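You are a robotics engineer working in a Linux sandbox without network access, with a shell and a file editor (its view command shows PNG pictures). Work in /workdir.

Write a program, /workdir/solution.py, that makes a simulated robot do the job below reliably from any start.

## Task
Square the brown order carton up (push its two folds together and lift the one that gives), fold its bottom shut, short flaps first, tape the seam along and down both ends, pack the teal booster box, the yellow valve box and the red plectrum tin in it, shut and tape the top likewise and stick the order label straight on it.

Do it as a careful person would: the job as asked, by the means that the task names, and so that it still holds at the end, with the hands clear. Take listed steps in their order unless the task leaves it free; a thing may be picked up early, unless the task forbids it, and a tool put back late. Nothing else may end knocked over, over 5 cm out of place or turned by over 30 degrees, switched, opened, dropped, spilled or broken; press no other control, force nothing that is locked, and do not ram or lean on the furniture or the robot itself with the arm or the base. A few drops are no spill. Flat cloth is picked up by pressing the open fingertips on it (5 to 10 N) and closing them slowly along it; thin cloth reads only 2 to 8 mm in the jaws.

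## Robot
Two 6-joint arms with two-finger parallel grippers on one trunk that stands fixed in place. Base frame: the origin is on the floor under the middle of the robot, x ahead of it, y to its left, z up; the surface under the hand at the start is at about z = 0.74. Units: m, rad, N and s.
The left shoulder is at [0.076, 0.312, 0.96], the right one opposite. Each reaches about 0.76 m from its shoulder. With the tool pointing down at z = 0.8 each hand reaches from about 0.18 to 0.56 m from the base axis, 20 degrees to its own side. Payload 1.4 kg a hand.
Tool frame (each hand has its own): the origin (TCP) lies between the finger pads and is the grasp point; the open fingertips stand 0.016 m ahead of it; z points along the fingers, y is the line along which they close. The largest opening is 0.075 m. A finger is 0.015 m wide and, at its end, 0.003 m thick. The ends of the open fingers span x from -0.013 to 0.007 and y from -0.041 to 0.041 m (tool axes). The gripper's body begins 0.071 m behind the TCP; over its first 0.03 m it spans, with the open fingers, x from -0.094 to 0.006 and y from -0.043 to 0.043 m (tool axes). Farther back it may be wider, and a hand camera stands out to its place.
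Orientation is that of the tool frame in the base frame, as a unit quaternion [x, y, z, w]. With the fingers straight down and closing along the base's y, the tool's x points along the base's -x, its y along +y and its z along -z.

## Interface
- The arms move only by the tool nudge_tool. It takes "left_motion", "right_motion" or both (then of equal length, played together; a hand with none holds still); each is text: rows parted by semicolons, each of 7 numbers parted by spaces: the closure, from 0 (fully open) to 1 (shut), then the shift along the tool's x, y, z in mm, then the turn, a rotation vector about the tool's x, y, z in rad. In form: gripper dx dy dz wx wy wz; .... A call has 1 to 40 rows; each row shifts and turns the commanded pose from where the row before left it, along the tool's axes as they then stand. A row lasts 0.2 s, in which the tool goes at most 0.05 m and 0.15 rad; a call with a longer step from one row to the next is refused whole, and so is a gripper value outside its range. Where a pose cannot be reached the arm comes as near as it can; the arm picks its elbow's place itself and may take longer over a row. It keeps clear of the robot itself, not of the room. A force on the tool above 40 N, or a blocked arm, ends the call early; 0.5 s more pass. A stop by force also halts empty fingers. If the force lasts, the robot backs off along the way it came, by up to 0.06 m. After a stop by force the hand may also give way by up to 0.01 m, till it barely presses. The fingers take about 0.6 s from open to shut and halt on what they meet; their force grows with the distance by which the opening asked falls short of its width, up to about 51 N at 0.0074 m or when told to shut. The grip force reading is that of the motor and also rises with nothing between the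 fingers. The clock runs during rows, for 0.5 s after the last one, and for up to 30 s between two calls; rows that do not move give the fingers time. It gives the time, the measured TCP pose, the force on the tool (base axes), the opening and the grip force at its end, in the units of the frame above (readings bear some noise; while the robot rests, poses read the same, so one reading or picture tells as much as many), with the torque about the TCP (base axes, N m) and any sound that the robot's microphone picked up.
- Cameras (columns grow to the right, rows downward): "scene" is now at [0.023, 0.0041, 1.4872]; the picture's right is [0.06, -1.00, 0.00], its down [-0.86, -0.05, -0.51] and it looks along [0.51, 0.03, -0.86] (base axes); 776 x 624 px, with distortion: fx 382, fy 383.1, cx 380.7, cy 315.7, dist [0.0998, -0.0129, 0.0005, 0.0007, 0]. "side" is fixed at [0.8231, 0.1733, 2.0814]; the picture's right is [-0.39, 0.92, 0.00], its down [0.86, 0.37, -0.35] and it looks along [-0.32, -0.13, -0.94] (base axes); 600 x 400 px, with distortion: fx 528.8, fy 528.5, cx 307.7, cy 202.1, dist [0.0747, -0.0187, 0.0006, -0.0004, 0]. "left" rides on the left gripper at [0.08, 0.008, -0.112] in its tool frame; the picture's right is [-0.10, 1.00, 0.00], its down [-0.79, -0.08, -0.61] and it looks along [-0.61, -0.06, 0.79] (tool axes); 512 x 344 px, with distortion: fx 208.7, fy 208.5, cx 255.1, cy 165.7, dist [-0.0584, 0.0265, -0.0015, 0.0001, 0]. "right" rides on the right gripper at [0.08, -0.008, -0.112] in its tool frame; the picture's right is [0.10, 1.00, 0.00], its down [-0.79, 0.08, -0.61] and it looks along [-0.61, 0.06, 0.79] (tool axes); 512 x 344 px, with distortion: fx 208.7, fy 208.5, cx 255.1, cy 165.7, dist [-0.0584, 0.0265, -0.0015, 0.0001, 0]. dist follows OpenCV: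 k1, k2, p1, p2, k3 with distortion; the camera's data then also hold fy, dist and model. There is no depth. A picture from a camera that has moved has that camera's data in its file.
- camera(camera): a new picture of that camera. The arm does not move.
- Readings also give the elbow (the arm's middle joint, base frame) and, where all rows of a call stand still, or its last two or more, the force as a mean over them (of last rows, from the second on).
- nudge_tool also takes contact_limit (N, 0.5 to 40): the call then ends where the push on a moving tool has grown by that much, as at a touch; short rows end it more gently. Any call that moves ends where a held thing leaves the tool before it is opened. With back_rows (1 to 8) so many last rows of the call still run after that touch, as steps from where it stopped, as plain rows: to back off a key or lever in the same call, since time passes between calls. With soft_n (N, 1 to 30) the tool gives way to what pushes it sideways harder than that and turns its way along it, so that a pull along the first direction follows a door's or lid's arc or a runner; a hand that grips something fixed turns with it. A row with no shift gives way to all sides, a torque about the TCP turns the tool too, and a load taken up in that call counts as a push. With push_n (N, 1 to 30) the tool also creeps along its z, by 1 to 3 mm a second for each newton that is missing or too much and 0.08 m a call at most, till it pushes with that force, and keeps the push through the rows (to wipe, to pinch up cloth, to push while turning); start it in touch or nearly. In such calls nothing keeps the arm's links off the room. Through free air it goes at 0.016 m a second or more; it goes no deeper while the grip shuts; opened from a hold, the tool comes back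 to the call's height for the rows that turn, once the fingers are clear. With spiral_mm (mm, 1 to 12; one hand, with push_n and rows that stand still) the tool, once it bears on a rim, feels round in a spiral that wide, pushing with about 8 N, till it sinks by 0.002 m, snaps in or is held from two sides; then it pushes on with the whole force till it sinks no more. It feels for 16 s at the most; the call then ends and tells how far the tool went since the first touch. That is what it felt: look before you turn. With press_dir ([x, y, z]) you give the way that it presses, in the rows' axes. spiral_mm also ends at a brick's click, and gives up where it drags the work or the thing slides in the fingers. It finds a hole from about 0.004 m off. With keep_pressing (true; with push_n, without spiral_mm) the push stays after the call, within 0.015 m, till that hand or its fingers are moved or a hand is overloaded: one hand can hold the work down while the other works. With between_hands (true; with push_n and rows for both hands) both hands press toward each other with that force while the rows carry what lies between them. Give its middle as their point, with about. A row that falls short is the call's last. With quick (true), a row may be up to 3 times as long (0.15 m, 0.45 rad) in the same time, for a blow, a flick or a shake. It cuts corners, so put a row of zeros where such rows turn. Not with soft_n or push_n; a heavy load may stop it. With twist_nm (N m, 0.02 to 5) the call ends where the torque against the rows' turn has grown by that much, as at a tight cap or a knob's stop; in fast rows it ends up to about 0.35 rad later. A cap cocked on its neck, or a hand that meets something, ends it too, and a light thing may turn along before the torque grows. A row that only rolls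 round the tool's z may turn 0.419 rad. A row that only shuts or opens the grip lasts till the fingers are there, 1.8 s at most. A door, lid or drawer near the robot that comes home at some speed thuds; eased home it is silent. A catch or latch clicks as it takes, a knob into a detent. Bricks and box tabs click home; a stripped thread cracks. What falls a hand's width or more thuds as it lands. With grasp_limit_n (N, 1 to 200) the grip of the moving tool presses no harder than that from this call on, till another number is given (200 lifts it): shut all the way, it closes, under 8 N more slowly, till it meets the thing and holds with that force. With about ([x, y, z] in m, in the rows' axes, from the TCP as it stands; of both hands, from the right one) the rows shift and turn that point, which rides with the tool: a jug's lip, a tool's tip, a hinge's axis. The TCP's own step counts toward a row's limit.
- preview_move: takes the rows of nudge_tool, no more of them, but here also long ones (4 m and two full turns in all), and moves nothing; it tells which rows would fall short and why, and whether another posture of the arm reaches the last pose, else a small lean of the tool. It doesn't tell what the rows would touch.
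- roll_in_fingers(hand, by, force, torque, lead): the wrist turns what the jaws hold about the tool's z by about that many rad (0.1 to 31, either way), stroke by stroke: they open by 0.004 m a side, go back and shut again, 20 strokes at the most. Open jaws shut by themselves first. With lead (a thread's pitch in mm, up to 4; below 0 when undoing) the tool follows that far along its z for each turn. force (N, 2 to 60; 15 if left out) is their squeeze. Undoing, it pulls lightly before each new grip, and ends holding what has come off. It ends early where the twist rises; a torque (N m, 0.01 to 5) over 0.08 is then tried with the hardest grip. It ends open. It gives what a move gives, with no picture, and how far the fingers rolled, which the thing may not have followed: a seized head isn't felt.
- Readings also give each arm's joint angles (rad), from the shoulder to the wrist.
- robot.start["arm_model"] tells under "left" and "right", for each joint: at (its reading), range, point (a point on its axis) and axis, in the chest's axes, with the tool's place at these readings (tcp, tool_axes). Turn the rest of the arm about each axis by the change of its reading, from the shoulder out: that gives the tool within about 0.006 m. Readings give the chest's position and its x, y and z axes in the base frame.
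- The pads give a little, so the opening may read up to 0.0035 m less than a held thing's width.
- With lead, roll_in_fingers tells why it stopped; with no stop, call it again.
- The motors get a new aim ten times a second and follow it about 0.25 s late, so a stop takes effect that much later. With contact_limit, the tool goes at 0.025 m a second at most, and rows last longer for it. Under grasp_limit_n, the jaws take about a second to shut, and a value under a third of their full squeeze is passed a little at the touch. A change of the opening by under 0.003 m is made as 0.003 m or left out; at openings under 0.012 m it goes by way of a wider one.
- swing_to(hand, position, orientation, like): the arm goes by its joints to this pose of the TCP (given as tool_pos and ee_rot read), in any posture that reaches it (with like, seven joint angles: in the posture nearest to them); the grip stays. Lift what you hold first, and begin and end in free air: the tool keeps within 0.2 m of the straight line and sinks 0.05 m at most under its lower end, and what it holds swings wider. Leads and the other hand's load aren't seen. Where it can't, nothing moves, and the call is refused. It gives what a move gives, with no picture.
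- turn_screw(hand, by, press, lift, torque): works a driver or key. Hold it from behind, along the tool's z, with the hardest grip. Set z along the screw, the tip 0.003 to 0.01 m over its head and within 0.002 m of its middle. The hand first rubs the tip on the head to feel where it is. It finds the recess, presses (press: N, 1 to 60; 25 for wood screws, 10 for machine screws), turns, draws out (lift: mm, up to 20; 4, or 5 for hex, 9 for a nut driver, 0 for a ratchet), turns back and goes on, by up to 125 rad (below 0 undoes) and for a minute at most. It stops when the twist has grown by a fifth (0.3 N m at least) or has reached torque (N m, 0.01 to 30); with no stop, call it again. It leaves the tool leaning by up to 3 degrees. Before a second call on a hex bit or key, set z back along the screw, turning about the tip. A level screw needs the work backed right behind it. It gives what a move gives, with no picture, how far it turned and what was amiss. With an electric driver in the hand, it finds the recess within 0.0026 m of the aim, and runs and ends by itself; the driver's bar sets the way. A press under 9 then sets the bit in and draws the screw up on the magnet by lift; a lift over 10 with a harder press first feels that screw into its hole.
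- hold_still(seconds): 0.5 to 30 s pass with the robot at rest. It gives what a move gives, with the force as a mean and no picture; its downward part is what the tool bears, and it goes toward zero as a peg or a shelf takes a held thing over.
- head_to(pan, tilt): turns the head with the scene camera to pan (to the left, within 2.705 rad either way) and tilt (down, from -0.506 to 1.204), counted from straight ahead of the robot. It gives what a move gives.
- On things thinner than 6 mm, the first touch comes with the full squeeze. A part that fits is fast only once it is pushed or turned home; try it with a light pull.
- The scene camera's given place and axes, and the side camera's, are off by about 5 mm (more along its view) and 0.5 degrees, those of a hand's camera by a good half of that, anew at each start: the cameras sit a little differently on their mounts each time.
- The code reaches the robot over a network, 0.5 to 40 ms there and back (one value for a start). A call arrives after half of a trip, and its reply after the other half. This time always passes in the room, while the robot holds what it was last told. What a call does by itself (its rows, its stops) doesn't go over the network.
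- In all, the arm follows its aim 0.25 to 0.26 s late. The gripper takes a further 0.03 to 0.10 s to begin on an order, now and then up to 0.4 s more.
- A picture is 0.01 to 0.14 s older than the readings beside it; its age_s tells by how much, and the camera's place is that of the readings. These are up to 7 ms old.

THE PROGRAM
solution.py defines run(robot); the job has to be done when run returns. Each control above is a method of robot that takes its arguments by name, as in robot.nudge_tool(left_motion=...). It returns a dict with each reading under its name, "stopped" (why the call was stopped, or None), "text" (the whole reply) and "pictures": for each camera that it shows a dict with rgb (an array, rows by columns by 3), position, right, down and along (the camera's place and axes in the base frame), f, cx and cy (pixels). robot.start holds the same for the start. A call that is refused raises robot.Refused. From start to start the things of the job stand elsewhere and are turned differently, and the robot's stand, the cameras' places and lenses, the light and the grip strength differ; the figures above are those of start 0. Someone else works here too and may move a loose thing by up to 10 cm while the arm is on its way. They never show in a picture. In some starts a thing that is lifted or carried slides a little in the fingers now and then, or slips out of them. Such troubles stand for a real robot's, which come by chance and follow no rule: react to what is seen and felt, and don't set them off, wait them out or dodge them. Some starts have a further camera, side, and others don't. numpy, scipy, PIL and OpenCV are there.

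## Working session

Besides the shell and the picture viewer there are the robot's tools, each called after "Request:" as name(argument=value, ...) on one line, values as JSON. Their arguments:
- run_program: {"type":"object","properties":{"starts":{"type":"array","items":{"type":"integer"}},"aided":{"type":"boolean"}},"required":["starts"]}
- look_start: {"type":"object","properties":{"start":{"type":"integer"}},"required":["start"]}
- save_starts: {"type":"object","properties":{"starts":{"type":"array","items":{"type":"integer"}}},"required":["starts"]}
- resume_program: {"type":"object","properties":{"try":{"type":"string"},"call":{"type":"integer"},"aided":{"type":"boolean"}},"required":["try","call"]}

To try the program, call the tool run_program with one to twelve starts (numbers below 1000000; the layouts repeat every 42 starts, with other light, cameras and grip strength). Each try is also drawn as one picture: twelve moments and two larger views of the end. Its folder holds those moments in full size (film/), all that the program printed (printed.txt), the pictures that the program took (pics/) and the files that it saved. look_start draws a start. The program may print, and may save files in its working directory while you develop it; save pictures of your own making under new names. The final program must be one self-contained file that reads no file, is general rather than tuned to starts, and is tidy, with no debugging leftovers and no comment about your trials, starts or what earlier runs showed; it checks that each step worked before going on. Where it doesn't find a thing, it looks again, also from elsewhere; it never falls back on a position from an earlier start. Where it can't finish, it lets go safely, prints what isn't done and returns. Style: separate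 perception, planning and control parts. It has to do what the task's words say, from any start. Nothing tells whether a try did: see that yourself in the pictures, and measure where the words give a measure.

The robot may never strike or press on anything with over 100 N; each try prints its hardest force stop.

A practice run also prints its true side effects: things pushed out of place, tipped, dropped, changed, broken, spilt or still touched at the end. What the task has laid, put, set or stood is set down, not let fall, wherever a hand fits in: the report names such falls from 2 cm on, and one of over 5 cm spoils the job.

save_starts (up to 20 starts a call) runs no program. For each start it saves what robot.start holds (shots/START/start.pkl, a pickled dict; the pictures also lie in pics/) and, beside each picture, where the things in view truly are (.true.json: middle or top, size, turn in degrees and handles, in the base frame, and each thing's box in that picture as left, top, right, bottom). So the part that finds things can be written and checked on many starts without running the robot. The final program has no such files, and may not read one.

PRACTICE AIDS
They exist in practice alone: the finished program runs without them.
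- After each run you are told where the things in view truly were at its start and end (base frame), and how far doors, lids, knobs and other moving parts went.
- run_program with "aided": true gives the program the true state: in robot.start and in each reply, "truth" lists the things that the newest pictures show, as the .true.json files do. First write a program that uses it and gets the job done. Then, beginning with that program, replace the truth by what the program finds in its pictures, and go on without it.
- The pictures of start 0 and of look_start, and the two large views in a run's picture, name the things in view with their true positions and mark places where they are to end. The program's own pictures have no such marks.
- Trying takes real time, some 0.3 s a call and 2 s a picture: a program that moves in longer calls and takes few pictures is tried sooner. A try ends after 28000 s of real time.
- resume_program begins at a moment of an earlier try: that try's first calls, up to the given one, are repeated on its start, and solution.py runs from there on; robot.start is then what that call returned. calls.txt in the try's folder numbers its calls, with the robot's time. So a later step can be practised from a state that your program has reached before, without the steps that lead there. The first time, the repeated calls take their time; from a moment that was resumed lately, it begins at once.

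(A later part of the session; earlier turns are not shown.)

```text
truly, at the start (base frame, m): brown order carton middle [0.521, -0.004, 0.742], turned -115.0 degrees; teal booster box middle [0.617, 0.253, 0.765], turned 75.0 degrees; brown order carton inside top [0.48, 0.016, 0.818], turned -115.0 degrees; yellow valve box middle [0.537, 0.274, 0.764], turned 75.0 degrees; red plectrum tin middle [0.458, 0.295, 0.755], turned 75.0 degrees; order label middle [0.749, -0.203, 0.815], turned -94.0 degrees; brown order carton back bottom flap middle [0.376, -0.101, 0.751], turned to 0.0 degrees (shut 90.0, open 0.0); brown order carton right bottom flap middle [0.364, -0.134, 0.744], turned to -0.0 degrees (shut 90.0, open 0.0); brown order carton left bottom flap middle [0.459, 0.065, 0.748], turned to 0.0 degrees (shut 90.0, open 0.0); brown order carton front bottom flap middle [0.44, 0.035, 0.742], turned to 0.0 degrees (shut 90.0, open 0.0); order tray middle [0.538, 0.274, 0.746], turned 75.0 degrees; brown order carton back wall middle [0.456, -0.139, 0.751], turned to 178.0 degrees (shut 90.0, open 0.0); brown order carton left wall middle [0.536, 0.028, 0.748], turned to 2.0 degrees (shut 90.0, open 0.0); brown order carton back top flap middle [0.537, -0.177, 0.751], turned to 0.0 degrees (shut 90.0, open 0.0); brown order carton left top flap middle [0.612, -0.008, 0.748], turned to 0.0 degrees (shut 90.0, open 0.0); brown order carton front top flap middle [0.601, -0.042, 0.742], turned to 0.0 degrees (shut 90.0, open 0.0)
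truly, at the end (base frame, m): brown order carton middle [0.397, -0.093, 0.792], turned 150.0 degrees; teal booster box middle [0.407, 0.022, 0.768], turned 151.0 degrees; brown order carton inside top [0.435, -0.026, 0.748], turned 150.0 degrees; yellow valve box middle [0.364, -0.038, 0.767], turned 154.0 degrees; red plectrum tin middle [0.472, -0.089, 0.758], turned -28.0 degrees; order label middle [0.421, -0.045, 0.845], turned -115.0 degrees; cress seedling middle [0.3, -0.67, 0.913], turned 80.0 degrees; moisture meter middle [-0.031, -0.668, 0.873], turned 170.0 degrees; kitchen scale tare button middle [0.594, 0.595, 0.899], slid to -0.0 (shut 0.0, open 0.002); red tape gun middle [0.541, -0.351, 0.769], turned -1.0 degrees
truly, parts that move: brown order carton back bottom flap turns from 90 (shut) to 0 (open) degrees: 0 at the start, -12.9 to 90.4 on the way, 90 at the end; brown order carton right bottom flap turns from 90 (shut) to 0 (open) degrees: -0 at the start, -0 to 154.9 on the way, 89.7 at the end; brown order carton left bottom flap turns from 90 (shut) to 0 (open) degrees: 0 at the start, 0 to 156 on the way, 89.7 at the end; brown order carton front bottom flap turns from 90 (shut) to 0 (open) degrees: 0 at the start, -0.8 to 90.4 on the way, 90 at the end; brown order carton back wall turns from 90 (shut) to 0 (open) degrees: 178 at the start, 45 to 178 on the way, 92.6 at the end; brown order carton left wall turns from 90 (shut) to 0 (open) degrees: 2 at the start, 2 to 135 on the way, 87.4 at the end; brown order carton back top flap turns from 90 (shut) to 0 (open) degrees: 0 at the start, -0.8 to 90.3 on the way, 90.1 at the end; brown order carton left top flap turns from 90 (shut) to 0 (open) degrees: 0 at the start, 0 to 154.3 on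 the way, 92.5 at the end
14 END 1137.3 real 2317

start 18: the program ran to its end; ended at 1115 s after 890 calls; force stops 0; side effects: none; picture: runs/086_start18/film.png
truly, at the start (base frame, m): brown order carton middle [0.433, -0.026, 0.742], turned -90.0 degrees; teal booster box middle [0.59, 0.218, 0.765], turned 100.0 degrees; brown order carton inside top [0.388, -0.026, 0.818], turned -90.0 degrees; yellow valve box middle [0.508, 0.204, 0.764], turned 100.0 degrees; red plectrum tin middle [0.427, 0.19, 0.755], turned 100.0 degrees; order label middle [0.695, -0.178, 0.815], turned -105.0 degrees; brown order carton back bottom flap middle [0.344, -0.176, 0.751], turned to 0.0 degrees (shut 90.0, open 0.0); brown order carton front bottom flap middle [0.344, -0.026, 0.742], turned to 0.0 degrees (shut 90.0, open 0.0); brown order carton back wall middle [0.433, -0.176, 0.751], turned to 178.0 degrees (shut 90.0, open 0.0); brown order carton left bottom flap middle [0.348, 0.009, 0.748], turned to 0.0 degrees (shut 90.0, open 0.0); order tray middle [0.509, 0.204, 0.746], turned 100.0 degrees; brown order carton left wall middle [0.433, 0.009, 0.748], turned to 2.0 degrees (shut 90.0, open 0.0); brown order carton back top flap middle [0.521, -0.176, 0.751], turned to 0.0 degrees (shut 90.0, open 0.0); brown order carton left top flap middle [0.518, 0.009, 0.748], turned to 0.0 degrees (shut 90.0, open 0.0); brown order carton front top flap middle [0.522, -0.026, 0.742], turned to 0.0 degrees (shut 90.0, open 0.0); red tape gun middle [0.508, -0.372, 0.769], turned -4.0 degrees
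truly, at the end (base frame, m): brown order carton middle [0.354, -0.057, 0.792], turned 155.0 degrees; teal booster box middle [0.373, 0.055, 0.767], turned 155.0 degrees; brown order carton inside top [0.386, 0.012, 0.748], turned 155.0 degrees; yellow valve box middle [0.32, -0.005, 0.767], turned 157.0 degrees; red plectrum tin middle [0.428, -0.049, 0.758], turned 156.0 degrees; order label middle [0.377, -0.007, 0.845], turned -114.0 degrees; cress seedling middle [0.25, -0.72, 0.913], turned 80.0 degrees; kitchen scale tare button middle [0.544, 0.545, 0.899], slid to -0.0 (shut 0.0, open 0.002); red tape gun middle [0.515, -0.37, 0.769], turned -5.0 degrees; brown order carton right top flap middle [0.317, 0.046, 0.839], turned to 89.9 degrees (shut 90.0, open 0.0); brown order carton right wall middle [0.282, 0.061, 0.792], turned to 87.4 degrees (shut 90.0, open 0.0)
truly, parts that move: brown order carton back bottom flap turns from 90 (shut) to 0 (open) degrees: 0 at the start, -13.3 to 90.4 on the way, 90 at the end; brown order carton front bottom flap turns from 90 (shut) to 0 (open) degrees: 0 at the start, -0.9 to 90.4 on the way, 90 at the end; brown order carton back wall turns from 90 (shut) to 0 (open) degrees: 178 at the start, 45 to 178 on the way, 92.6 at the end; brown order carton left bottom flap turns from 90 (shut) to 0 (open) degrees: 0 at the start, 0 to 157 on the way, 89.7 at the end; brown order carton left wall turns from 90 (shut) to 0 (open) degrees: 2 at the start, 2 to 135 on the way, 87.4 at the end; brown order carton back top flap turns from 90 (shut) to 0 (open) degrees: 0 at the start, -2.4 to 90.3 on the way, 90 at the end; brown order carton left top flap turns from 90 (shut) to 0 (open) degrees: 0 at the start, 0 to 154.5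 on the way, 92.7 at the end; brown order carton front top flap turns from 90 (shut) to 0 (open) degrees: 0 at the start, -1.7 to 90.4 on the way, 90.2 at the end
14 END 1112.4 real 2261

start 19: the program ran to its end; ended at 1156 s after 892 calls; force stops 0; side effects: none; picture: runs/086_start19/film.png
truly, at the start (base frame, m): brown order carton middle [0.412, -0.028, 0.742], turned -86.0 degrees; teal booster box middle [0.494, 0.273, 0.765], turned 104.0 degrees; brown order carton inside top [0.367, -0.031, 0.818], turned -86.0 degrees; yellow valve box middle [0.413, 0.254, 0.764], turned 104.0 degrees; red plectrum tin middle [0.333, 0.234, 0.755], turned 104.0 degrees; order label middle [0.621, -0.208, 0.815], turned -105.0 degrees; brown order carton front bottom flap middle [0.323, -0.033, 0.742], turned to 0.0 degrees (shut 90.0, open 0.0); brown order carton back bottom flap middle [0.332, -0.183, 0.751], turned to 0.0 degrees (shut 90.0, open 0.0); brown order carton left bottom flap middle [0.325, 0.002, 0.748], turned to 0.0 degrees (shut 90.0, open 0.0); brown order carton back wall middle [0.421, -0.177, 0.751], turned to 178.0 degrees (shut 90.0, open 0.0); brown order carton right bottom flap middle [0.338, -0.218, 0.744], turned to -0.0 degrees (shut 90.0, open 0.0); brown order carton left wall middle [0.409, 0.007, 0.748], turned to 2.0 degrees (shut 90.0, open 0.0); brown order carton right wall middle [0.423, -0.213, 0.744], turned to 2.0 degrees (shut 90.0, open 0.0); kitchen scale tare button middle [0.494, 0.545, 0.899], slid to -0.0 (shut 0.0, open 0.002); brown order carton front top flap middle [0.5, -0.022, 0.742], turned to 0.0 degrees (shut 90.0, open 0.0); brown order carton left top flap middle [0.494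, 0.012, 0.748], turned to 0.0 degrees (shut 90.0, open 0.0)
truly, at the end (base frame, m): brown order carton middle [0.432, -0.039, 0.792], turned 167.0 degrees; teal booster box middle [0.427, 0.079, 0.767], turned 167.0 degrees; brown order carton inside top [0.449, 0.036, 0.748], turned 167.0 degrees; yellow valve box middle [0.388, 0.004, 0.767], turned 170.0 degrees; red plectrum tin middle [0.502, -0.011, 0.758], turned 169.0 degrees; order label middle [0.439, 0.009, 0.845], turned -102.0 degrees; cress seedling middle [0.2, -0.72, 0.913], turned 80.0 degrees; kitchen scale tare button middle [0.494, 0.545, 0.899], slid to -0.0 (shut 0.0, open 0.002); red tape gun middle [0.444, -0.385, 0.769], turned 0.0 degrees; order tray middle [0.414, 0.254, 0.746], turned 104.0 degrees; kitchen scale middle [0.58, 0.6, 0.889], turned -90.0 degrees; heated propagator warmth selector middle [0.4, -0.821, 0.894], turned to 0.0 degrees (shut 0.0, open 150.0)
truly, parts that move: brown order carton front bottom flap turns from 90 (shut) to 0 (open) degrees: 0 at the start, -0.5 to 90.4 on the way, 90 at the end; brown order carton back bottom flap turns from 90 (shut) to 0 (open) degrees: 0 at the start, -13.6 to 90.4 on the way, 90 at the end; brown order carton left bottom flap turns from 90 (shut) to 0 (open) degrees: 0 at the start, 0 to 154.1 on the way, 89.7 at the end; brown order carton back wall turns from 90 (shut) to 0 (open) degrees: 178 at the start, 45 to 178 on the way, 92.3 at the end; brown order carton right bottom flap turns from 90 (shut) to 0 (open) degrees: -0 at the start, -0 to 155.9 on the way, 89.7 at the end; brown order carton left wall turns from 90 (shut) to 0 (open) degrees: 2 at the start, 2 to 135 on the way, 87.7 at the end; brown order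 carton right wall turns from 90 (shut) to 0 (open) degrees: 2 at the start, 2 to 135 on the way, 87.7 at the end; kitchen scale tare button slides from 0 (shut) to 2 (open) mm: -0 at the start, -0 to -0 on the way, -0 at the end
14 END 1154.2 real 2331

start 21: the program ran to its end; ended at 1154 s after 888 calls; force stops 0; side effects: none; picture: runs/086_start21/film.png
truly, at the start (base frame, m): brown order carton middle [0.385, 0.046, 0.742], turned -110.0 degrees; teal booster box middle [0.486, 0.321, 0.765], turned 95.0 degrees; brown order carton inside top [0.343, 0.061, 0.818], turned -110.0 degrees; yellow valve box middle [0.403, 0.314, 0.764], turned 95.0 degrees; red plectrum tin middle [0.321, 0.307, 0.755], turned 95.0 degrees; order label middle [0.603, -0.09, 0.815], turned -109.0 degrees; order tray middle [0.404, 0.314, 0.746], turned 95.0 degrees; cress seedling middle [0.2, -0.62, 0.913], turned 80.0 degrees; brown order carton left bottom flap middle [0.317, 0.108, 0.748], turned to 0.0 degrees (shut 90.0, open 0.0); red tape gun middle [0.446, -0.3, 0.769], turned 0.0 degrees; brown order carton front bottom flap middle [0.302, 0.076, 0.742], turned to 0.0 degrees (shut 90.0, open 0.0); brown order carton left wall middle [0.397, 0.079, 0.748], turned to 2.0 degrees (shut 90.0, open 0.0); brown order carton right top flap middle [0.403, -0.157, 0.744], turned to -0.0 degrees (shut 90.0, open 0.0); brown order carton left top flap middle [0.477, 0.05, 0.748], turned to 0.0 degrees (shut 90.0, open 0.0); brown order carton right wall middle [0.323, -0.128, 0.744], turned to 2.0 degrees (shut 90.0, open 0.0); heated propagator warmth selector middle [0.4, -0.721, 0.894], turned to 0.0 degrees (shut 0.0, open 150.0)
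truly, at the end (base frame, m): brown order carton middle [0.401, 0.064, 0.792], turned 177.0 degrees; teal booster box middle [0.381, 0.181, 0.767], turned 175.0 degrees; brown order carton inside top [0.406, 0.141, 0.748], turned 177.0 degrees; yellow valve box middle [0.355, 0.1, 0.767], turned 178.0 degrees; red plectrum tin middle [0.469, 0.102, 0.758], turned 180.0 degrees; order label middle [0.399, 0.115, 0.845], turned -90.0 degrees; cress seedling middle [0.2, -0.62, 0.913], turned 80.0 degrees; heated propagator warmth selector middle [0.4, -0.721, 0.894], turned to 0.0 degrees (shut 0.0, open 150.0); brown order carton right top flap middle [0.33, 0.147, 0.839], turned to 89.9 degrees (shut 90.0, open 0.0); order tray middle [0.413, 0.313, 0.746], turned 94.0 degrees; brown order carton back top flap middle [0.403, 0.18, 0.843], turned to 89.9 degrees (shut 90.0, open 0.0); kitchen scale tare button middle [0.494, 0.645, 0.899], slid to -0.0 (shut 0.0, open 0.002); brown order carton back wall middle [0.405, 0.218, 0.792], turned to 92.2 degrees (shut 90.0, open 0.0); moisture meter middle [-0.131, -0.618, 0.873], turned 170.0 degrees; red tape gun middle [0.436, -0.299, 0.769], turned -1.0 degrees; brown order carton right wall middle [0.292, 0.148, 0.792], turned to 87.8 degrees (shut 90.0, open 0.0)
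truly, parts that move: brown order carton left bottom flap turns from 90 (shut) to 0 (open) degrees: 0 at the start, 0 to 154.1 on the way, 89.7 at the end; brown order carton front bottom flap turns from 90 (shut) to 0 (open) degrees: 0 at the start, -0.8 to 90.4 on the way, 90 at the end; brown order carton left wall turns from 90 (shut) to 0 (open) degrees: 2 at the start, 2 to 135 on the way, 87.8 at the end; brown order carton right top flap turns from 90 (shut) to 0 (open) degrees: -0 at the start, -1.3 to 129.4 on the way, 89.9 at the end; brown order carton left top flap turns from 90 (shut) to 0 (open) degrees: 0 at the start, 0 to 155.8 on the way, 93.6 at the end; brown order carton right wall turns from 90 (shut) to 0 (open) degrees: 2 at the start, 2 to 92.1 on the way, 87.8 at the end; heated propagator warmth selector turns from 0 (shut) to 150 (open) degrees: 0 at the start, 0 to 0 on the way, 0 at the end; kitchen scale tare button slides from 0 (shut) to 2 (open) mm: -0 at the start, -0 to -0 on the way, -0 at the end
14 END 1151.7 real 2361

start 22: the program ran to its end; ended at 1153 s after 907 calls; force stops 0; side effects: none; picture: runs/086_start22/film.png
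truly, at the start (base frame, m): brown order carton middle [0.404, 0.011, 0.742], turned -83.0 degrees; teal booster box middle [0.482, 0.261, 0.765], turned 69.0 degrees; brown order carton inside top [0.359, 0.005, 0.818], turned -83.0 degrees; yellow valve box middle [0.405, 0.291, 0.764], turned 69.0 degrees; red plectrum tin middle [0.329, 0.321, 0.755], turned 69.0 degrees; order label middle [0.61, -0.235, 0.815], turned -82.0 degrees; brown order carton back bottom flap middle [0.334, -0.149, 0.751], turned to 0.0 degrees (shut 90.0, open 0.0); brown order carton front bottom flap middle [0.316, 0.0, 0.742], turned to 0.0 degrees (shut 90.0, open 0.0); brown order carton left bottom flap middle [0.315, 0.035, 0.748], turned to 0.0 degrees (shut 90.0, open 0.0); brown order carton back wall middle [0.422, -0.138, 0.751], turned to 178.0 degrees (shut 90.0, open 0.0); order tray middle [0.406, 0.291, 0.746], turned 69.0 degrees; brown order carton right bottom flap middle [0.342, -0.183, 0.744], turned to -0.0 degrees (shut 90.0, open 0.0); brown order carton left wall middle [0.399, 0.046, 0.748], turned to 2.0 degrees (shut 90.0, open 0.0); brown order carton right wall middle [0.426, -0.173, 0.744], turned to 2.0 degrees (shut 90.0, open 0.0); brown order carton back top flap middle [0.51, -0.127, 0.751], turned to 0.0 degrees (shut 90.0, open 0.0); brown order carton front top flap middle [0.492, 0.022, 0.742], turned to 0.0 degrees (shut 90.0, open 0.0)
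truly, at the end (base frame, m): brown order carton middle [0.388, -0.098, 0.792], turned 151.0 degrees; teal booster box middle [0.411, 0.016, 0.768], turned 150.0 degrees; brown order carton inside top [0.425, -0.031, 0.748], turned 151.0 degrees; yellow valve box middle [0.36, -0.044, 0.767], turned 151.0 degrees; red plectrum tin middle [0.464, -0.093, 0.758], turned -28.0 degrees; order label middle [0.41, -0.062, 0.846], turned -122.0 degrees; cress seedling middle [0.15, -0.67, 0.913], turned 80.0 degrees; kitchen scale tare button middle [0.444, 0.595, 0.899], slid to -0.0 (shut 0.0, open 0.002); red tape gun middle [0.394, -0.34, 0.769], turned 2.0 degrees; order tray middle [0.413, 0.29, 0.746], turned 69.0 degrees; heated propagator warmth selector middle [0.35, -0.771, 0.894], turned to 0.0 degrees (shut 0.0, open 150.0); kitchen scale middle [0.53, 0.65, 0.889], turned -90.0 degrees; heated propagator lamp switch middle [0.43, -0.764, 0.885], turned to -0.0 degrees (shut 0.0, open 48.0)
truly, parts that move: brown order carton back bottom flap turns from 90 (shut) to 0 (open) degrees: 0 at the start, -15.3 to 90.4 on the way, 90 at the end; brown order carton front bottom flap turns from 90 (shut) to 0 (open) degrees: 0 at the start, -0.7 to 90.4 on the way, 90 at the end; brown order carton left bottom flap turns from 90 (shut) to 0 (open) degrees: 0 at the start, 0 to 154.9 on the way, 89.7 at the end; brown order carton back wall turns from 90 (shut) to 0 (open) degrees: 178 at the start, 45 to 178 on the way, 92.5 at the end; brown order carton right bottom flap turns from 90 (shut) to 0 (open) degrees: -0 at the start, -0 to 152.6 on the way, 89.7 at the end; brown order carton left wall turns from 90 (shut) to 0 (open) degrees: 2 at the start, 2 to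 135 on the way, 87.5 at the end; brown order carton right wall turns from 90 (shut) to 0 (open) degrees: 2 at the start, 2 to 135 on the way, 87.5 at the end; brown order carton back top flap turns from 90 (shut) to 0 (open) degrees: 0 at the start, -0.6 to 90.3 on the way, 90.1 at the end
1:    RETRY 153.2 the fingertip slipped over the fold
14 END 1150.7 real 2309

start 23: the program ran to its end; ended at 1211 s after 951 calls; force stops 0; side effects: none; picture: runs/086_start23/film.png
truly, at the start (base frame, m): brown order carton middle [0.476, -0.048, 0.742], turned -90.0 degrees; teal booster box middle [0.504, 0.287, 0.765], turned 103.0 degrees; brown order carton inside top [0.431, -0.049, 0.818], turned -90.0 degrees; yellow valve box middle [0.423, 0.268, 0.764], turned 103.0 degrees; red plectrum tin middle [0.343, 0.249, 0.755], turned 103.0 degrees; order label middle [0.658, -0.216, 0.815], turned -92.0 degrees; order tray middle [0.424, 0.268, 0.746], turned 103.0 degrees; cress seedling middle [0.25, -0.72, 0.913], turned 80.0 degrees; brown order carton left bottom flap middle [0.39, -0.014, 0.748], turned to 0.0 degrees (shut 90.0, open 0.0); red tape gun middle [0.501, -0.38, 0.769], turned -2.0 degrees; brown order carton left wall middle [0.475, -0.013, 0.748], turned to 2.0 degrees (shut 90.0, open 0.0); brown order carton back bottom flap middle [0.388, -0.199, 0.751], turned to 0.0 degrees (shut 90.0, open 0.0); brown order carton front bottom flap middle [0.387, -0.049, 0.742], turned to 0.0 degrees (shut 90.0, open 0.0); brown order carton back wall middle [0.476, -0.198, 0.751], turned to 178.0 degrees (shut 90.0, open 0.0); brown order carton left top flap middle [0.56, -0.013, 0.748], turned to 0.0 degrees (shut 90.0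, open 0.0); kitchen scale tare button middle [0.544, 0.545, 0.899], slid to -0.0 (shut 0.0, open 0.002)
truly, at the end (base frame, m): brown order carton middle [0.42, -0.082, 0.792], turned 162.0 degrees; teal booster box middle [0.423, 0.033, 0.768], turned 162.0 degrees; brown order carton inside top [0.444, -0.009, 0.748], turned 162.0 degrees; yellow valve box middle [0.38, -0.035, 0.767], turned 165.0 degrees; red plectrum tin middle [0.492, -0.064, 0.758], turned 163.0 degrees; order label middle [0.434, -0.043, 0.846], turned -111.0 degrees; cress seedling middle [0.25, -0.72, 0.913], turned 80.0 degrees; kitchen scale tare button middle [0.544, 0.545, 0.899], slid to -0.0 (shut 0.0, open 0.002); order tray middle [0.433, 0.268, 0.746], turned 103.0 degrees; red tape gun middle [0.502, -0.38, 0.769], turned -3.0 degrees
truly, parts that move: brown order carton left bottom flap turns from 90 (shut) to 0 (open) degrees: 0 at the start, 0 to 149.7 on the way, 89.7 at the end; brown order carton left wall turns from 90 (shut) to 0 (open) degrees: 2 at the start, 2 to 135 on the way, 87.4 at the end; brown order carton back bottom flap turns from 90 (shut) to 0 (open) degrees: 0 at the start, -13.4 to 90.4 on the way, 90 at the end; brown order carton front bottom flap turns from 90 (shut) to 0 (open) degrees: 0 at the start, -1 to 90.3 on the way, 90 at the end; brown order carton back wall turns from 90 (shut) to 0 (open) degrees: 178 at the start, 45 to 178 on the way, 92.6 at the end; brown order carton left top flap turns from 90 (shut) to 0 (open) degrees: 0 at the start, 0 to 151.2 on the way, 90.4 at the end; kitchen scale tare button slides from 0 (shut) to 2 (open) mm: -0 at the start, -0 to -0 on the way, -0 at the end; brown order carton front top flap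 turns from 90 (shut) to 0 (open) degrees: 0 at the start, -1.5 to 90.3 on the way, 90.2 at the end
1:    RETRY 168.1 the flat carton does not open
14 END 1208.7 real 2466

start 24: the program ran to its end; ended at 812 s after 585 calls; force stops 0; side effects: none; picture: runs/086_start24/film.png
truly, at the start (base frame, m): brown order carton middle [0.443, -0.028, 0.742], turned -96.0 degrees; teal booster box middle [0.353, 0.281, 0.765], turned -122.0 degrees; brown order carton inside top [0.399, -0.023, 0.818], turned -96.0 degrees; yellow valve box middle [0.424, 0.237, 0.764], turned -122.0 degrees; red plectrum tin middle [0.494, 0.194, 0.755], turned -122.0 degrees; order label middle [0.671, -0.228, 0.815], turned -91.0 degrees; brown order carton back bottom flap middle [0.34, -0.168, 0.751], turned to 0.0 degrees (shut 90.0, open 0.0); order tray middle [0.423, 0.238, 0.746], turned -122.0 degrees; brown order carton front bottom flap middle [0.355, -0.019, 0.742], turned to 0.0 degrees (shut 90.0, open 0.0); brown order carton right bottom flap middle [0.341, -0.204, 0.744], turned to -0.0 degrees (shut 90.0, open 0.0); brown order carton back wall middle [0.429, -0.177, 0.751], turned to 178.0 degrees (shut 90.0, open 0.0); brown order carton left bottom flap middle [0.362, 0.016, 0.748], turned to 0.0 degrees (shut 90.0, open 0.0); brown order carton left wall middle [0.447, 0.007, 0.748], turned to 2.0 degrees (shut 90.0, open 0.0); brown order carton back top flap middle [0.517, -0.186, 0.751], turned to 0.0 degrees (shut 90.0, open 0.0); brown order carton front top flap middle [0.532, -0.037, 0.742], turned to 0.0 degrees (shut 90.0, open 0.0); brown order carton left top flap middle [0.531, -0.001, 0.748], turned to 0.0 degrees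 (shut 90.0, open 0.0)
truly, at the end (base frame, m): brown order carton middle [0.38, -0.091, 0.866], turned -31.0 degrees; teal booster box middle [0.353, 0.281, 0.765], turned -122.0 degrees; brown order carton inside top [0.419, -0.025, 0.911], turned -31.0 degrees; yellow valve box middle [0.424, 0.237, 0.764], turned -122.0 degrees; red plectrum tin middle [0.494, 0.194, 0.755], turned -122.0 degrees; order label middle [0.671, -0.228, 0.815], turned -91.0 degrees; cress seedling middle [0.25, -0.72, 0.913], turned 80.0 degrees; kitchen scale tare button middle [0.544, 0.545, 0.899], slid to -0.0 (shut 0.0, open 0.002); order tray middle [0.423, 0.238, 0.746], turned -122.0 degrees; red tape gun middle [0.536, -0.44, 0.769], turned 44.0 degrees; brown order carton front bottom flap middle [0.395, -0.064, 0.94], turned to 52.9 degrees (shut 90.0, open 0.0); brown order carton front top flap middle [0.38, -0.09, 0.778], turned to 0.5 degrees (shut 90.0, open 0.0); brown order carton left wall middle [0.326, 0.031, 0.866], turned to 87.4 degrees (shut 90.0, open 0.0)
truly, parts that move: brown order carton back bottom flap turns from 90 (shut) to 0 (open) degrees: 0 at the start, -16.9 to 90.4 on the way, 53.1 at the end; brown order carton front bottom flap turns from 90 (shut) to 0 (open) degrees: 0 at the start, -0.7 to 90.3 on the way, 52.9 at the end; brown order carton right bottom flap turns from 90 (shut) to 0 (open) degrees: -0 at the start, -0 to 155.2 on the way, 93 at the end; brown order carton back wall turns from 90 (shut) to 0 (open) degrees: 178 at the start, 45 to 178 on the way, 92.6 at the end; brown order carton left bottom flap turns from 90 (shut) to 0 (open) degrees: 0 at the start, 0 to 150.1 on the way, 90 at the end; brown order carton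 left wall turns from 90 (shut) to 0 (open) degrees: 2 at the start, 2 to 135 on the way, 87.4 at the end; brown order carton back top flap turns from 90 (shut) to 0 (open) degrees: 0 at the start, -0.3 to 3.2 on the way, 1.1 at the end; brown order carton front top flap turns from 90 (shut) to 0 (open) degrees: 0 at the start, -0.7 to 5.7 on the way, 0.5 at the end
5:    RETRY 459.5 stopped in row 29 (right hand): the arm was blocked; the commanded pose is now the measured one
5:    RETRY 533.0 stopped in row 29 (right hand): the arm was blocked; the commanded pose is now the measured one
5:    RETRY 604.9 stopped in row 29 (right hand): the arm was blocked; the commanded pose is now the measured one
5:    RETRY 657.4 stopped in row 30 (right hand): the arm was blocked; the commanded pose is now the measured one
5:    RETRY 711.5 stopped in row 29 (right hand): the arm was blocked; the commanded pose is now the measured one
5:    RETRY 784.8 stopped in row 29 (right hand): the arm was blocked; the commanded pose is now the measured one
5: FAILED 5:taping the bottom stopped in row 29 (right hand): the arm was blocked; the commanded pose is now the measured one

start 41: the program ran to its end; ended at 1060 s after 853 calls; force stops 0; side effects: none; picture: runs/086_start41/film.png
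truly, at the start (base frame, m): brown order carton middle [0.53, 0.091, 0.742], turned -96.0 degrees; teal booster box middle [0.47, 0.311, 0.765], turned -60.0 degrees; brown order carton inside top [0.485, 0.095, 0.818], turned -96.0 degrees; yellow valve box middle [0.542, 0.351, 0.764], turned -60.0 degrees; red plectrum tin middle [0.613, 0.392, 0.755], turned -60.0 degrees; order label middle [0.762, -0.123, 0.815], turned -105.0 degrees; brown order carton back bottom flap middle [0.425, -0.049, 0.751], turned to 0.0 degrees (shut 90.0, open 0.0); brown order carton right bottom flap middle [0.425, -0.084, 0.744], turned to -0.0 degrees (shut 90.0, open 0.0); brown order carton left bottom flap middle [0.449, 0.135, 0.748], turned to 0.0 degrees (shut 90.0, open 0.0); brown order carton front bottom flap middle [0.442, 0.1, 0.742], turned to 0.0 degrees (shut 90.0, open 0.0); brown order carton back wall middle [0.514, -0.058, 0.751], turned to 178.0 degrees (shut 90.0, open 0.0); order tray middle [0.541, 0.351, 0.746], turned -61.0 degrees; brown order carton left wall middle [0.534, 0.126, 0.748], turned to 2.0 degrees (shut 90.0, open 0.0); brown order carton back top flap middle [0.602, -0.068, 0.751], turned to 0.0 degrees (shut 90.0, open 0.0); brown order carton left top flap middle [0.618, 0.116, 0.748], turned to 0.0 degrees (shut 90.0, open 0.0); brown order carton front top flap middle [0.618, 0.081, 0.742], turned to 0.0 degrees (shut 90.0, open 0.0)
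truly, at the end (base frame, m): brown order carton middle [0.448, -0.037, 0.792], turned 169.0 degrees; teal booster box middle [0.433, 0.077, 0.768], turned -10.0 degrees; brown order carton inside top [0.463, 0.038, 0.748], turned 169.0 degrees; yellow valve box middle [0.397, 0.006, 0.767], turned -7.0 degrees; red plectrum tin middle [0.613, 0.392, 0.755], turned -61.0 degrees; order label middle [0.762, -0.123, 0.815], turned -105.0 degrees; cress seedling middle [0.35, -0.62, 0.913], turned 80.0 degrees; moisture meter middle [0.019, -0.618, 0.873], turned 170.0 degrees; brown order carton right top flap middle [0.35, 0.061, 0.877], turned to -0.1 degrees (shut 90.0, open 0.0); brown order carton back top flap middle [0.472, 0.115, 0.881], turned to -0.1 degrees (shut 90.0, open 0.0); order tray middle [0.541, 0.351, 0.746], turned -61.0 degrees; heated propagator warmth selector middle [0.55, -0.721, 0.894], turned to 0.0 degrees (shut 0.0, open 150.0)
truly, parts that move: brown order carton back bottom flap turns from 90 (shut) to 0 (open) degrees: 0 at the start, -13.2 to 90.4 on the way, 90.1 at the end; brown order carton right bottom flap turns from 90 (shut) to 0 (open) degrees: -0 at the start, -0 to 152.4 on the way, 89.9 at the end; brown order carton left bottom flap turns from 90 (shut) to 0 (open) degrees: 0 at the start, 0 to 156.4 on the way, 90.5 at the end; brown order carton front bottom flap turns from 90 (shut) to 0 (open) degrees: 0 at the start, -1.4 to 90.4 on the way, 90.2 at the end; brown order carton back wall turns from 90 (shut) to 0 (open) degrees: 178 at the start, 45 to 178 on the way, 92.5 at the end; brown order carton left wall turns from 90 (shut) to 0 (open) degrees: 2 at the start, 2 to 135 on the way, 87.5 at the end; brown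 order carton back top flap turns from 90 (shut) to 0 (open) degrees: 0 at the start, -1.4 to 7.6 on the way, -0.1 at the end; brown order carton left top flap turns from 90 (shut) to 0 (open) degrees: 0 at the start, 0 to 2 on the way, 0.9 at the end
5:    RETRY 435.6 stopped in row 1 (right hand): the held thing left the tool; the commanded pose is now the measured one
5:    RETRY 553.1 the tape gun is stuck
9:    > item_at_hand FAILED the thing is out of view []
9:    RETRY 916.0 the thing is out of view
9:    > item_at_hand FAILED the thing is out of view []
9:    RETRY 943.2 the thing is out of view
9:    > item_at_hand FAILED the thing is not there [0.258]
9:    RETRY 968.8 the thing is not there
9:    > item_at_hand FAILED the thing is not there [0.235]
9:    RETRY 994.8 the thing is not there
9:    > item_at_hand FAILED the thing is out of view []
9:    RETRY 1021.9 the thing is out of view
9:    > item_at_hand FAILED the thing is out of view []
9:    RETRY 1049.4 the thing is out of view
9: FAILED 9:packing the red plectrum tin the thing is out of view

start 10: the program ran to its end; ended at 1387 s after 1209 calls; force stops 0; side effects: none; picture: runs/086_start10/film.png
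truly, at the start (base frame, m): brown order carton middle [0.471, -0.12, 0.742], turned -85.0 degrees; teal booster box middle [0.568, 0.137, 0.765], turned 92.0 degrees; brown order carton inside top [0.427, -0.124, 0.818], turned -85.0 degrees; yellow valve box middle [0.485, 0.134, 0.764], turned 92.0 degrees; red plectrum tin middle [0.403, 0.131, 0.755], turned 92.0 degrees; order label middle [0.732, -0.306, 0.815], turned -68.0 degrees; brown order carton back bottom flap middle [0.396, -0.277, 0.751], turned to 0.0 degrees (shut 90.0, open 0.0); brown order carton front bottom flap middle [0.383, -0.128, 0.742], turned to 0.0 degrees (shut 90.0, open 0.0); brown order carton left bottom flap middle [0.384, -0.093, 0.748], turned to 0.0 degrees (shut 90.0, open 0.0); brown order carton back wall middle [0.485, -0.269, 0.751], turned to 178.0 degrees (shut 90.0, open 0.0); brown order carton left wall middle [0.468, -0.085, 0.748], turned to 2.0 degrees (shut 90.0, open 0.0); kitchen scale tare button middle [0.594, 0.445, 0.899], slid to -0.0 (shut 0.0, open 0.002); brown order carton back top flap middle [0.573, -0.262, 0.751], turned to 0.0 degrees (shut 90.0, open 0.0); brown order carton front top flap middle [0.56, -0.112, 0.742], turned to 0.0 degrees (shut 90.0, open 0.0); brown order carton left top flap middle [0.553, -0.078, 0.748], turned to 0.0 degrees (shut 90.0, open 0.0); red tape gun middle [0.558, -0.48, 0.769], turned -1.0 degrees
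truly, at the end (base frame, m): brown order carton middle [0.402, -0.173, 0.792], turned 154.0 degrees; teal booster box middle [0.42, -0.061, 0.768], turned 154.0 degrees; brown order carton inside top [0.435, -0.104, 0.748], turned 154.0 degrees; yellow valve box middle [0.377, -0.125, 0.767], turned 162.0 degrees; red plectrum tin middle [0.472, -0.159, 0.758], turned 158.0 degrees; order label middle [0.422, -0.13, 0.846], turned -116.0 degrees; kitchen scale tare button middle [0.594, 0.445, 0.899], slid to -0.0 (shut 0.0, open 0.002); cress seedling middle [0.3, -0.82, 0.913], turned 80.0 degrees; brown order carton front top flap middle [0.419, -0.139, 0.843], turned to 90.3 degrees (shut 90.0, open 0.0); red tape gun middle [0.555, -0.482, 0.769], turned -2.0 degrees; brown order carton right top flap middle [0.367, -0.07, 0.839], turned to 90.0 degrees (shut 90.0, open 0.0)
truly, parts that move: brown order carton back bottom flap turns from 90 (shut) to 0 (open) degrees: 0 at the start, -15.9 to 90.5 on the way, 90 at the end; brown order carton front bottom flap turns from 90 (shut) to 0 (open) degrees: 0 at the start, -0.6 to 90.5 on the way, 90 at the end; brown order carton left bottom flap turns from 90 (shut) to 0 (open) degrees: 0 at the start, 0 to 158.6 on the way, 89.7 at the end; brown order carton back wall turns from 90 (shut) to 0 (open) degrees: 178 at the start, 45 to 178 on the way, 91.8 at the end; brown order carton left wall turns from 90 (shut) to 0 (open) degrees: 2 at the start, 2 to 135 on the way, 88.2 at the end; kitchen scale tare button slides from 0 (shut) to 2 (open) mm: -0 at the start, -0 to -0 on the way, -0 at the end; brown order carton back top flap turns from 90 (shut) to 0 (open) degrees: 0 at the start, -3.8 to 90.3 on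 the way, 90.1 at the end; brown order carton front top flap turns from 90 (shut) to 0 (open) degrees: 0 at the start, -1.4 to 90.4 on the way, 90.3 at the end
6:    RETRY 574.4 the carton did not swing right round
6:    RETRY 618.9 the carton did not swing right round
6:    RETRY 655.0 the carton did not swing right round
6:    RETRY 724.8 the carton did not swing right round
6:    RETRY 759.8 the carton did not swing right round
9:    RETRY 948.4 stopped in row 5 (left hand): the held thing left the tool; the commanded pose is now the measured one
14 END 1384.8 real 2685
```

```bash
cd /workdir && ls runs | tail -30 && wc -l dev/*.py && tail -40 runs/086_start14/detail.txt
```

```text
084_start31
084_start4
084_start41
084_start6
084_start8
084_start9
085_start10
085_start11
085_start12
085_start13
085_start17
085_start20
085_start31
085_start4
085_start41
085_start6
085_start8
085_start9
086_start0
086_start10
086_start14
086_start15
086_start16
086_start18
086_start19
086_start21
086_start22
086_start23
086_start24
086_start41
    52 dev/aid.py
    16 dev/at.py
   503 dev/core.py
   291 dev/core_v1.py
    88 dev/dry.py
    32 dev/e1.py
    21 dev/e10.py
    14 dev/e11.py
    30 dev/e12.py
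    42 dev/e13.py
    18 dev/e14.py
    29 dev/e15.py
    21 dev/e16.py
    34 dev/e17.py
    17 dev/e18.py
    22 dev/e19.py
    36 dev/e2.py
    30 dev/e20.py
    29 dev/e21.py
    19 dev/e22.py
    23 dev/e23.py
    16 dev/e24.py
    21 dev/e25.py
    10 dev/e26.py
    52 dev/e27.py
    25 dev/e28.py
    25 dev/e29.py
    14 dev/e3.py
    32 dev/e30.py
    29 dev/e31.py
    26 dev/e32.py
    17 dev/e33.py
    18 dev/e34.py
    30 dev/e35.py
    42 dev/e36.py
    10 dev/e37.py
    15 dev/e38.py
    22 dev/e39.py
    14 dev/e4.py
    11 dev/e5.py
    22 dev/e6.py
     3 dev/e7.py
    14 dev/e8.py
    18 dev/e9.py
     5 dev/ed.py
   173 dev/eyes.py
    84 dev/eyes_true.py
    16 dev/fric.py
   157 dev/hooks.py
    27 dev/kin.py
    10 dev/lg.py
    10 dev/lg2.py
    14 dev/lg3.py
    89 dev/lib0.py
   173 dev/lib1.py
    15 dev/lint.py
    22 dev/mk.py
    21 dev/mk2.py
    17 dev/mk3.py
    17 dev/mont.py
   449 dev/moves.py
   131 dev/plan.py
     8 dev/q.py
    46 dev/s1.py
    18 dev/s2.py
    15 dev/s3.py
    10 dev/s4.py
    50 dev/smoke.py
   619 dev/steps.py
    12 dev/stiff.py
    12 dev/stiff2.py
    26 dev/things.py
   499 dev/vision.py
    45 dev/vt.py
    24 dev/x1.py
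    28 dev/x2.py
    29 dev/x3.py
    15 dev/x4.py
    24 dev/x5.py
  4763 total
   RETRY 1217.1 the thing is not there
   plan [ 0.42 -0.04] 10.0 1 0 0.0844
   > carton_has_moved 1235.2 False 0.18 36.084 -1.479 0.269 17.151 0.7
   plan [ 0.42 -0.04] 10.0 1 0 0.0874
   > carton_has_moved 1254.5 False 0.073 34.658 -4.948 0.302 16.884 0.7
   plan [ 0.42 -0.04] 10.0 1 0 0.0878
   > carton_has_moved 1274.5 False 0.079 37.611 -5.152 0.29 17.046 0.698
   > label_at_hand 1291.9 [ 727 -144  817] -4 err [0 0 2] 0 0.787 0.786
   > label_at_hand FAILED the thing is not there [0.351]
   RETRY 1294.3 the thing is not there
   plan [ 0.42 -0.04] 10.0 1 0 0.0894
   > carton_has_moved 1312.3 False 0.08 37.372 -5.005 0.287 17.341 0.708
   > carton 1323.8 [422 -42] -3 93 93 90 90 err [4 0] -0.3 90  sup 0.72
   plan [ 0.42 -0.04] 10.0 1 0 0.0903
   > carton_has_moved 1332.3 False 0.078 36.889 -4.092 0.311 17.566 0.707
   plan [ 0.42 -0.04] 10.0 1 0 0.0859
   > carton_has_moved 1351.3 False 0.084 39.459 -5.111 0.277 17.327 0.703
   > label_at_hand 1368.9 [ 728 -144  817] -4 err [1 0 2] 0 0.755 0.757
   > label_at_hand FAILED the thing is not there [0.346]
   RETRY 1371.2 the thing is not there
   > carton 1380.5 [422 -41] -3 93 93 90 90 err [4 0] -0.1 90 ft=90 sup 0.73
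   plan [ 0.42 -0.04] 10.0 1 0 0.0875
   > carton_has_moved 1388.9 False 0.082 36.997 -3.554 0.317 17.135 0.704
   plan [ 0.42 -0.04] 10.0 1 0 0.0868
   > carton_has_moved 1408.2 False 0.078 36.595 -4.876 0.296 16.972 0.697
   plan [ 0.42 -0.04] 10.0 1 0 0.0874
   > carton_has_moved 1427.5 False 0.079 35.879 -4.386 0.304 16.754 0.697
   > label_at_hand FAILED the thing is not there [0.294]
   RETRY 1447.7 the thing is not there
   plan [ 0.42 -0.04] 10.0 1 0 0.0849
   > carton_has_moved 1465.0 False 0.075 35.579 -6.369 0.275 16.869 0.699
   > carton 1476.5 [422 -42] -3 93 93 90 90 err [4 0] -0.1 90  sup 0.72
   plan [ 0.42 -0.04] 10.0 1 0 0.0872
   > carton_has_moved 1484.9 False 0.081 37.109 -4.15 0.303 16.986 0.701
   plan [ 0.42 -0.04] 10.0 1 0 0.0907
   > carton_has_moved 1504.4 False 0.087 39.715 -5.142 0.271 17.286 0.707
   > label_at_hand 1522.5 [ 728 -143  817] -3 err [1 1 2] 1 0.784 0.785
   > label_at_hand FAILED the thing is not there [0.297]
   RETRY 1524.8 the thing is not there
FAILED 14:sticking the label on the thing is not there
```

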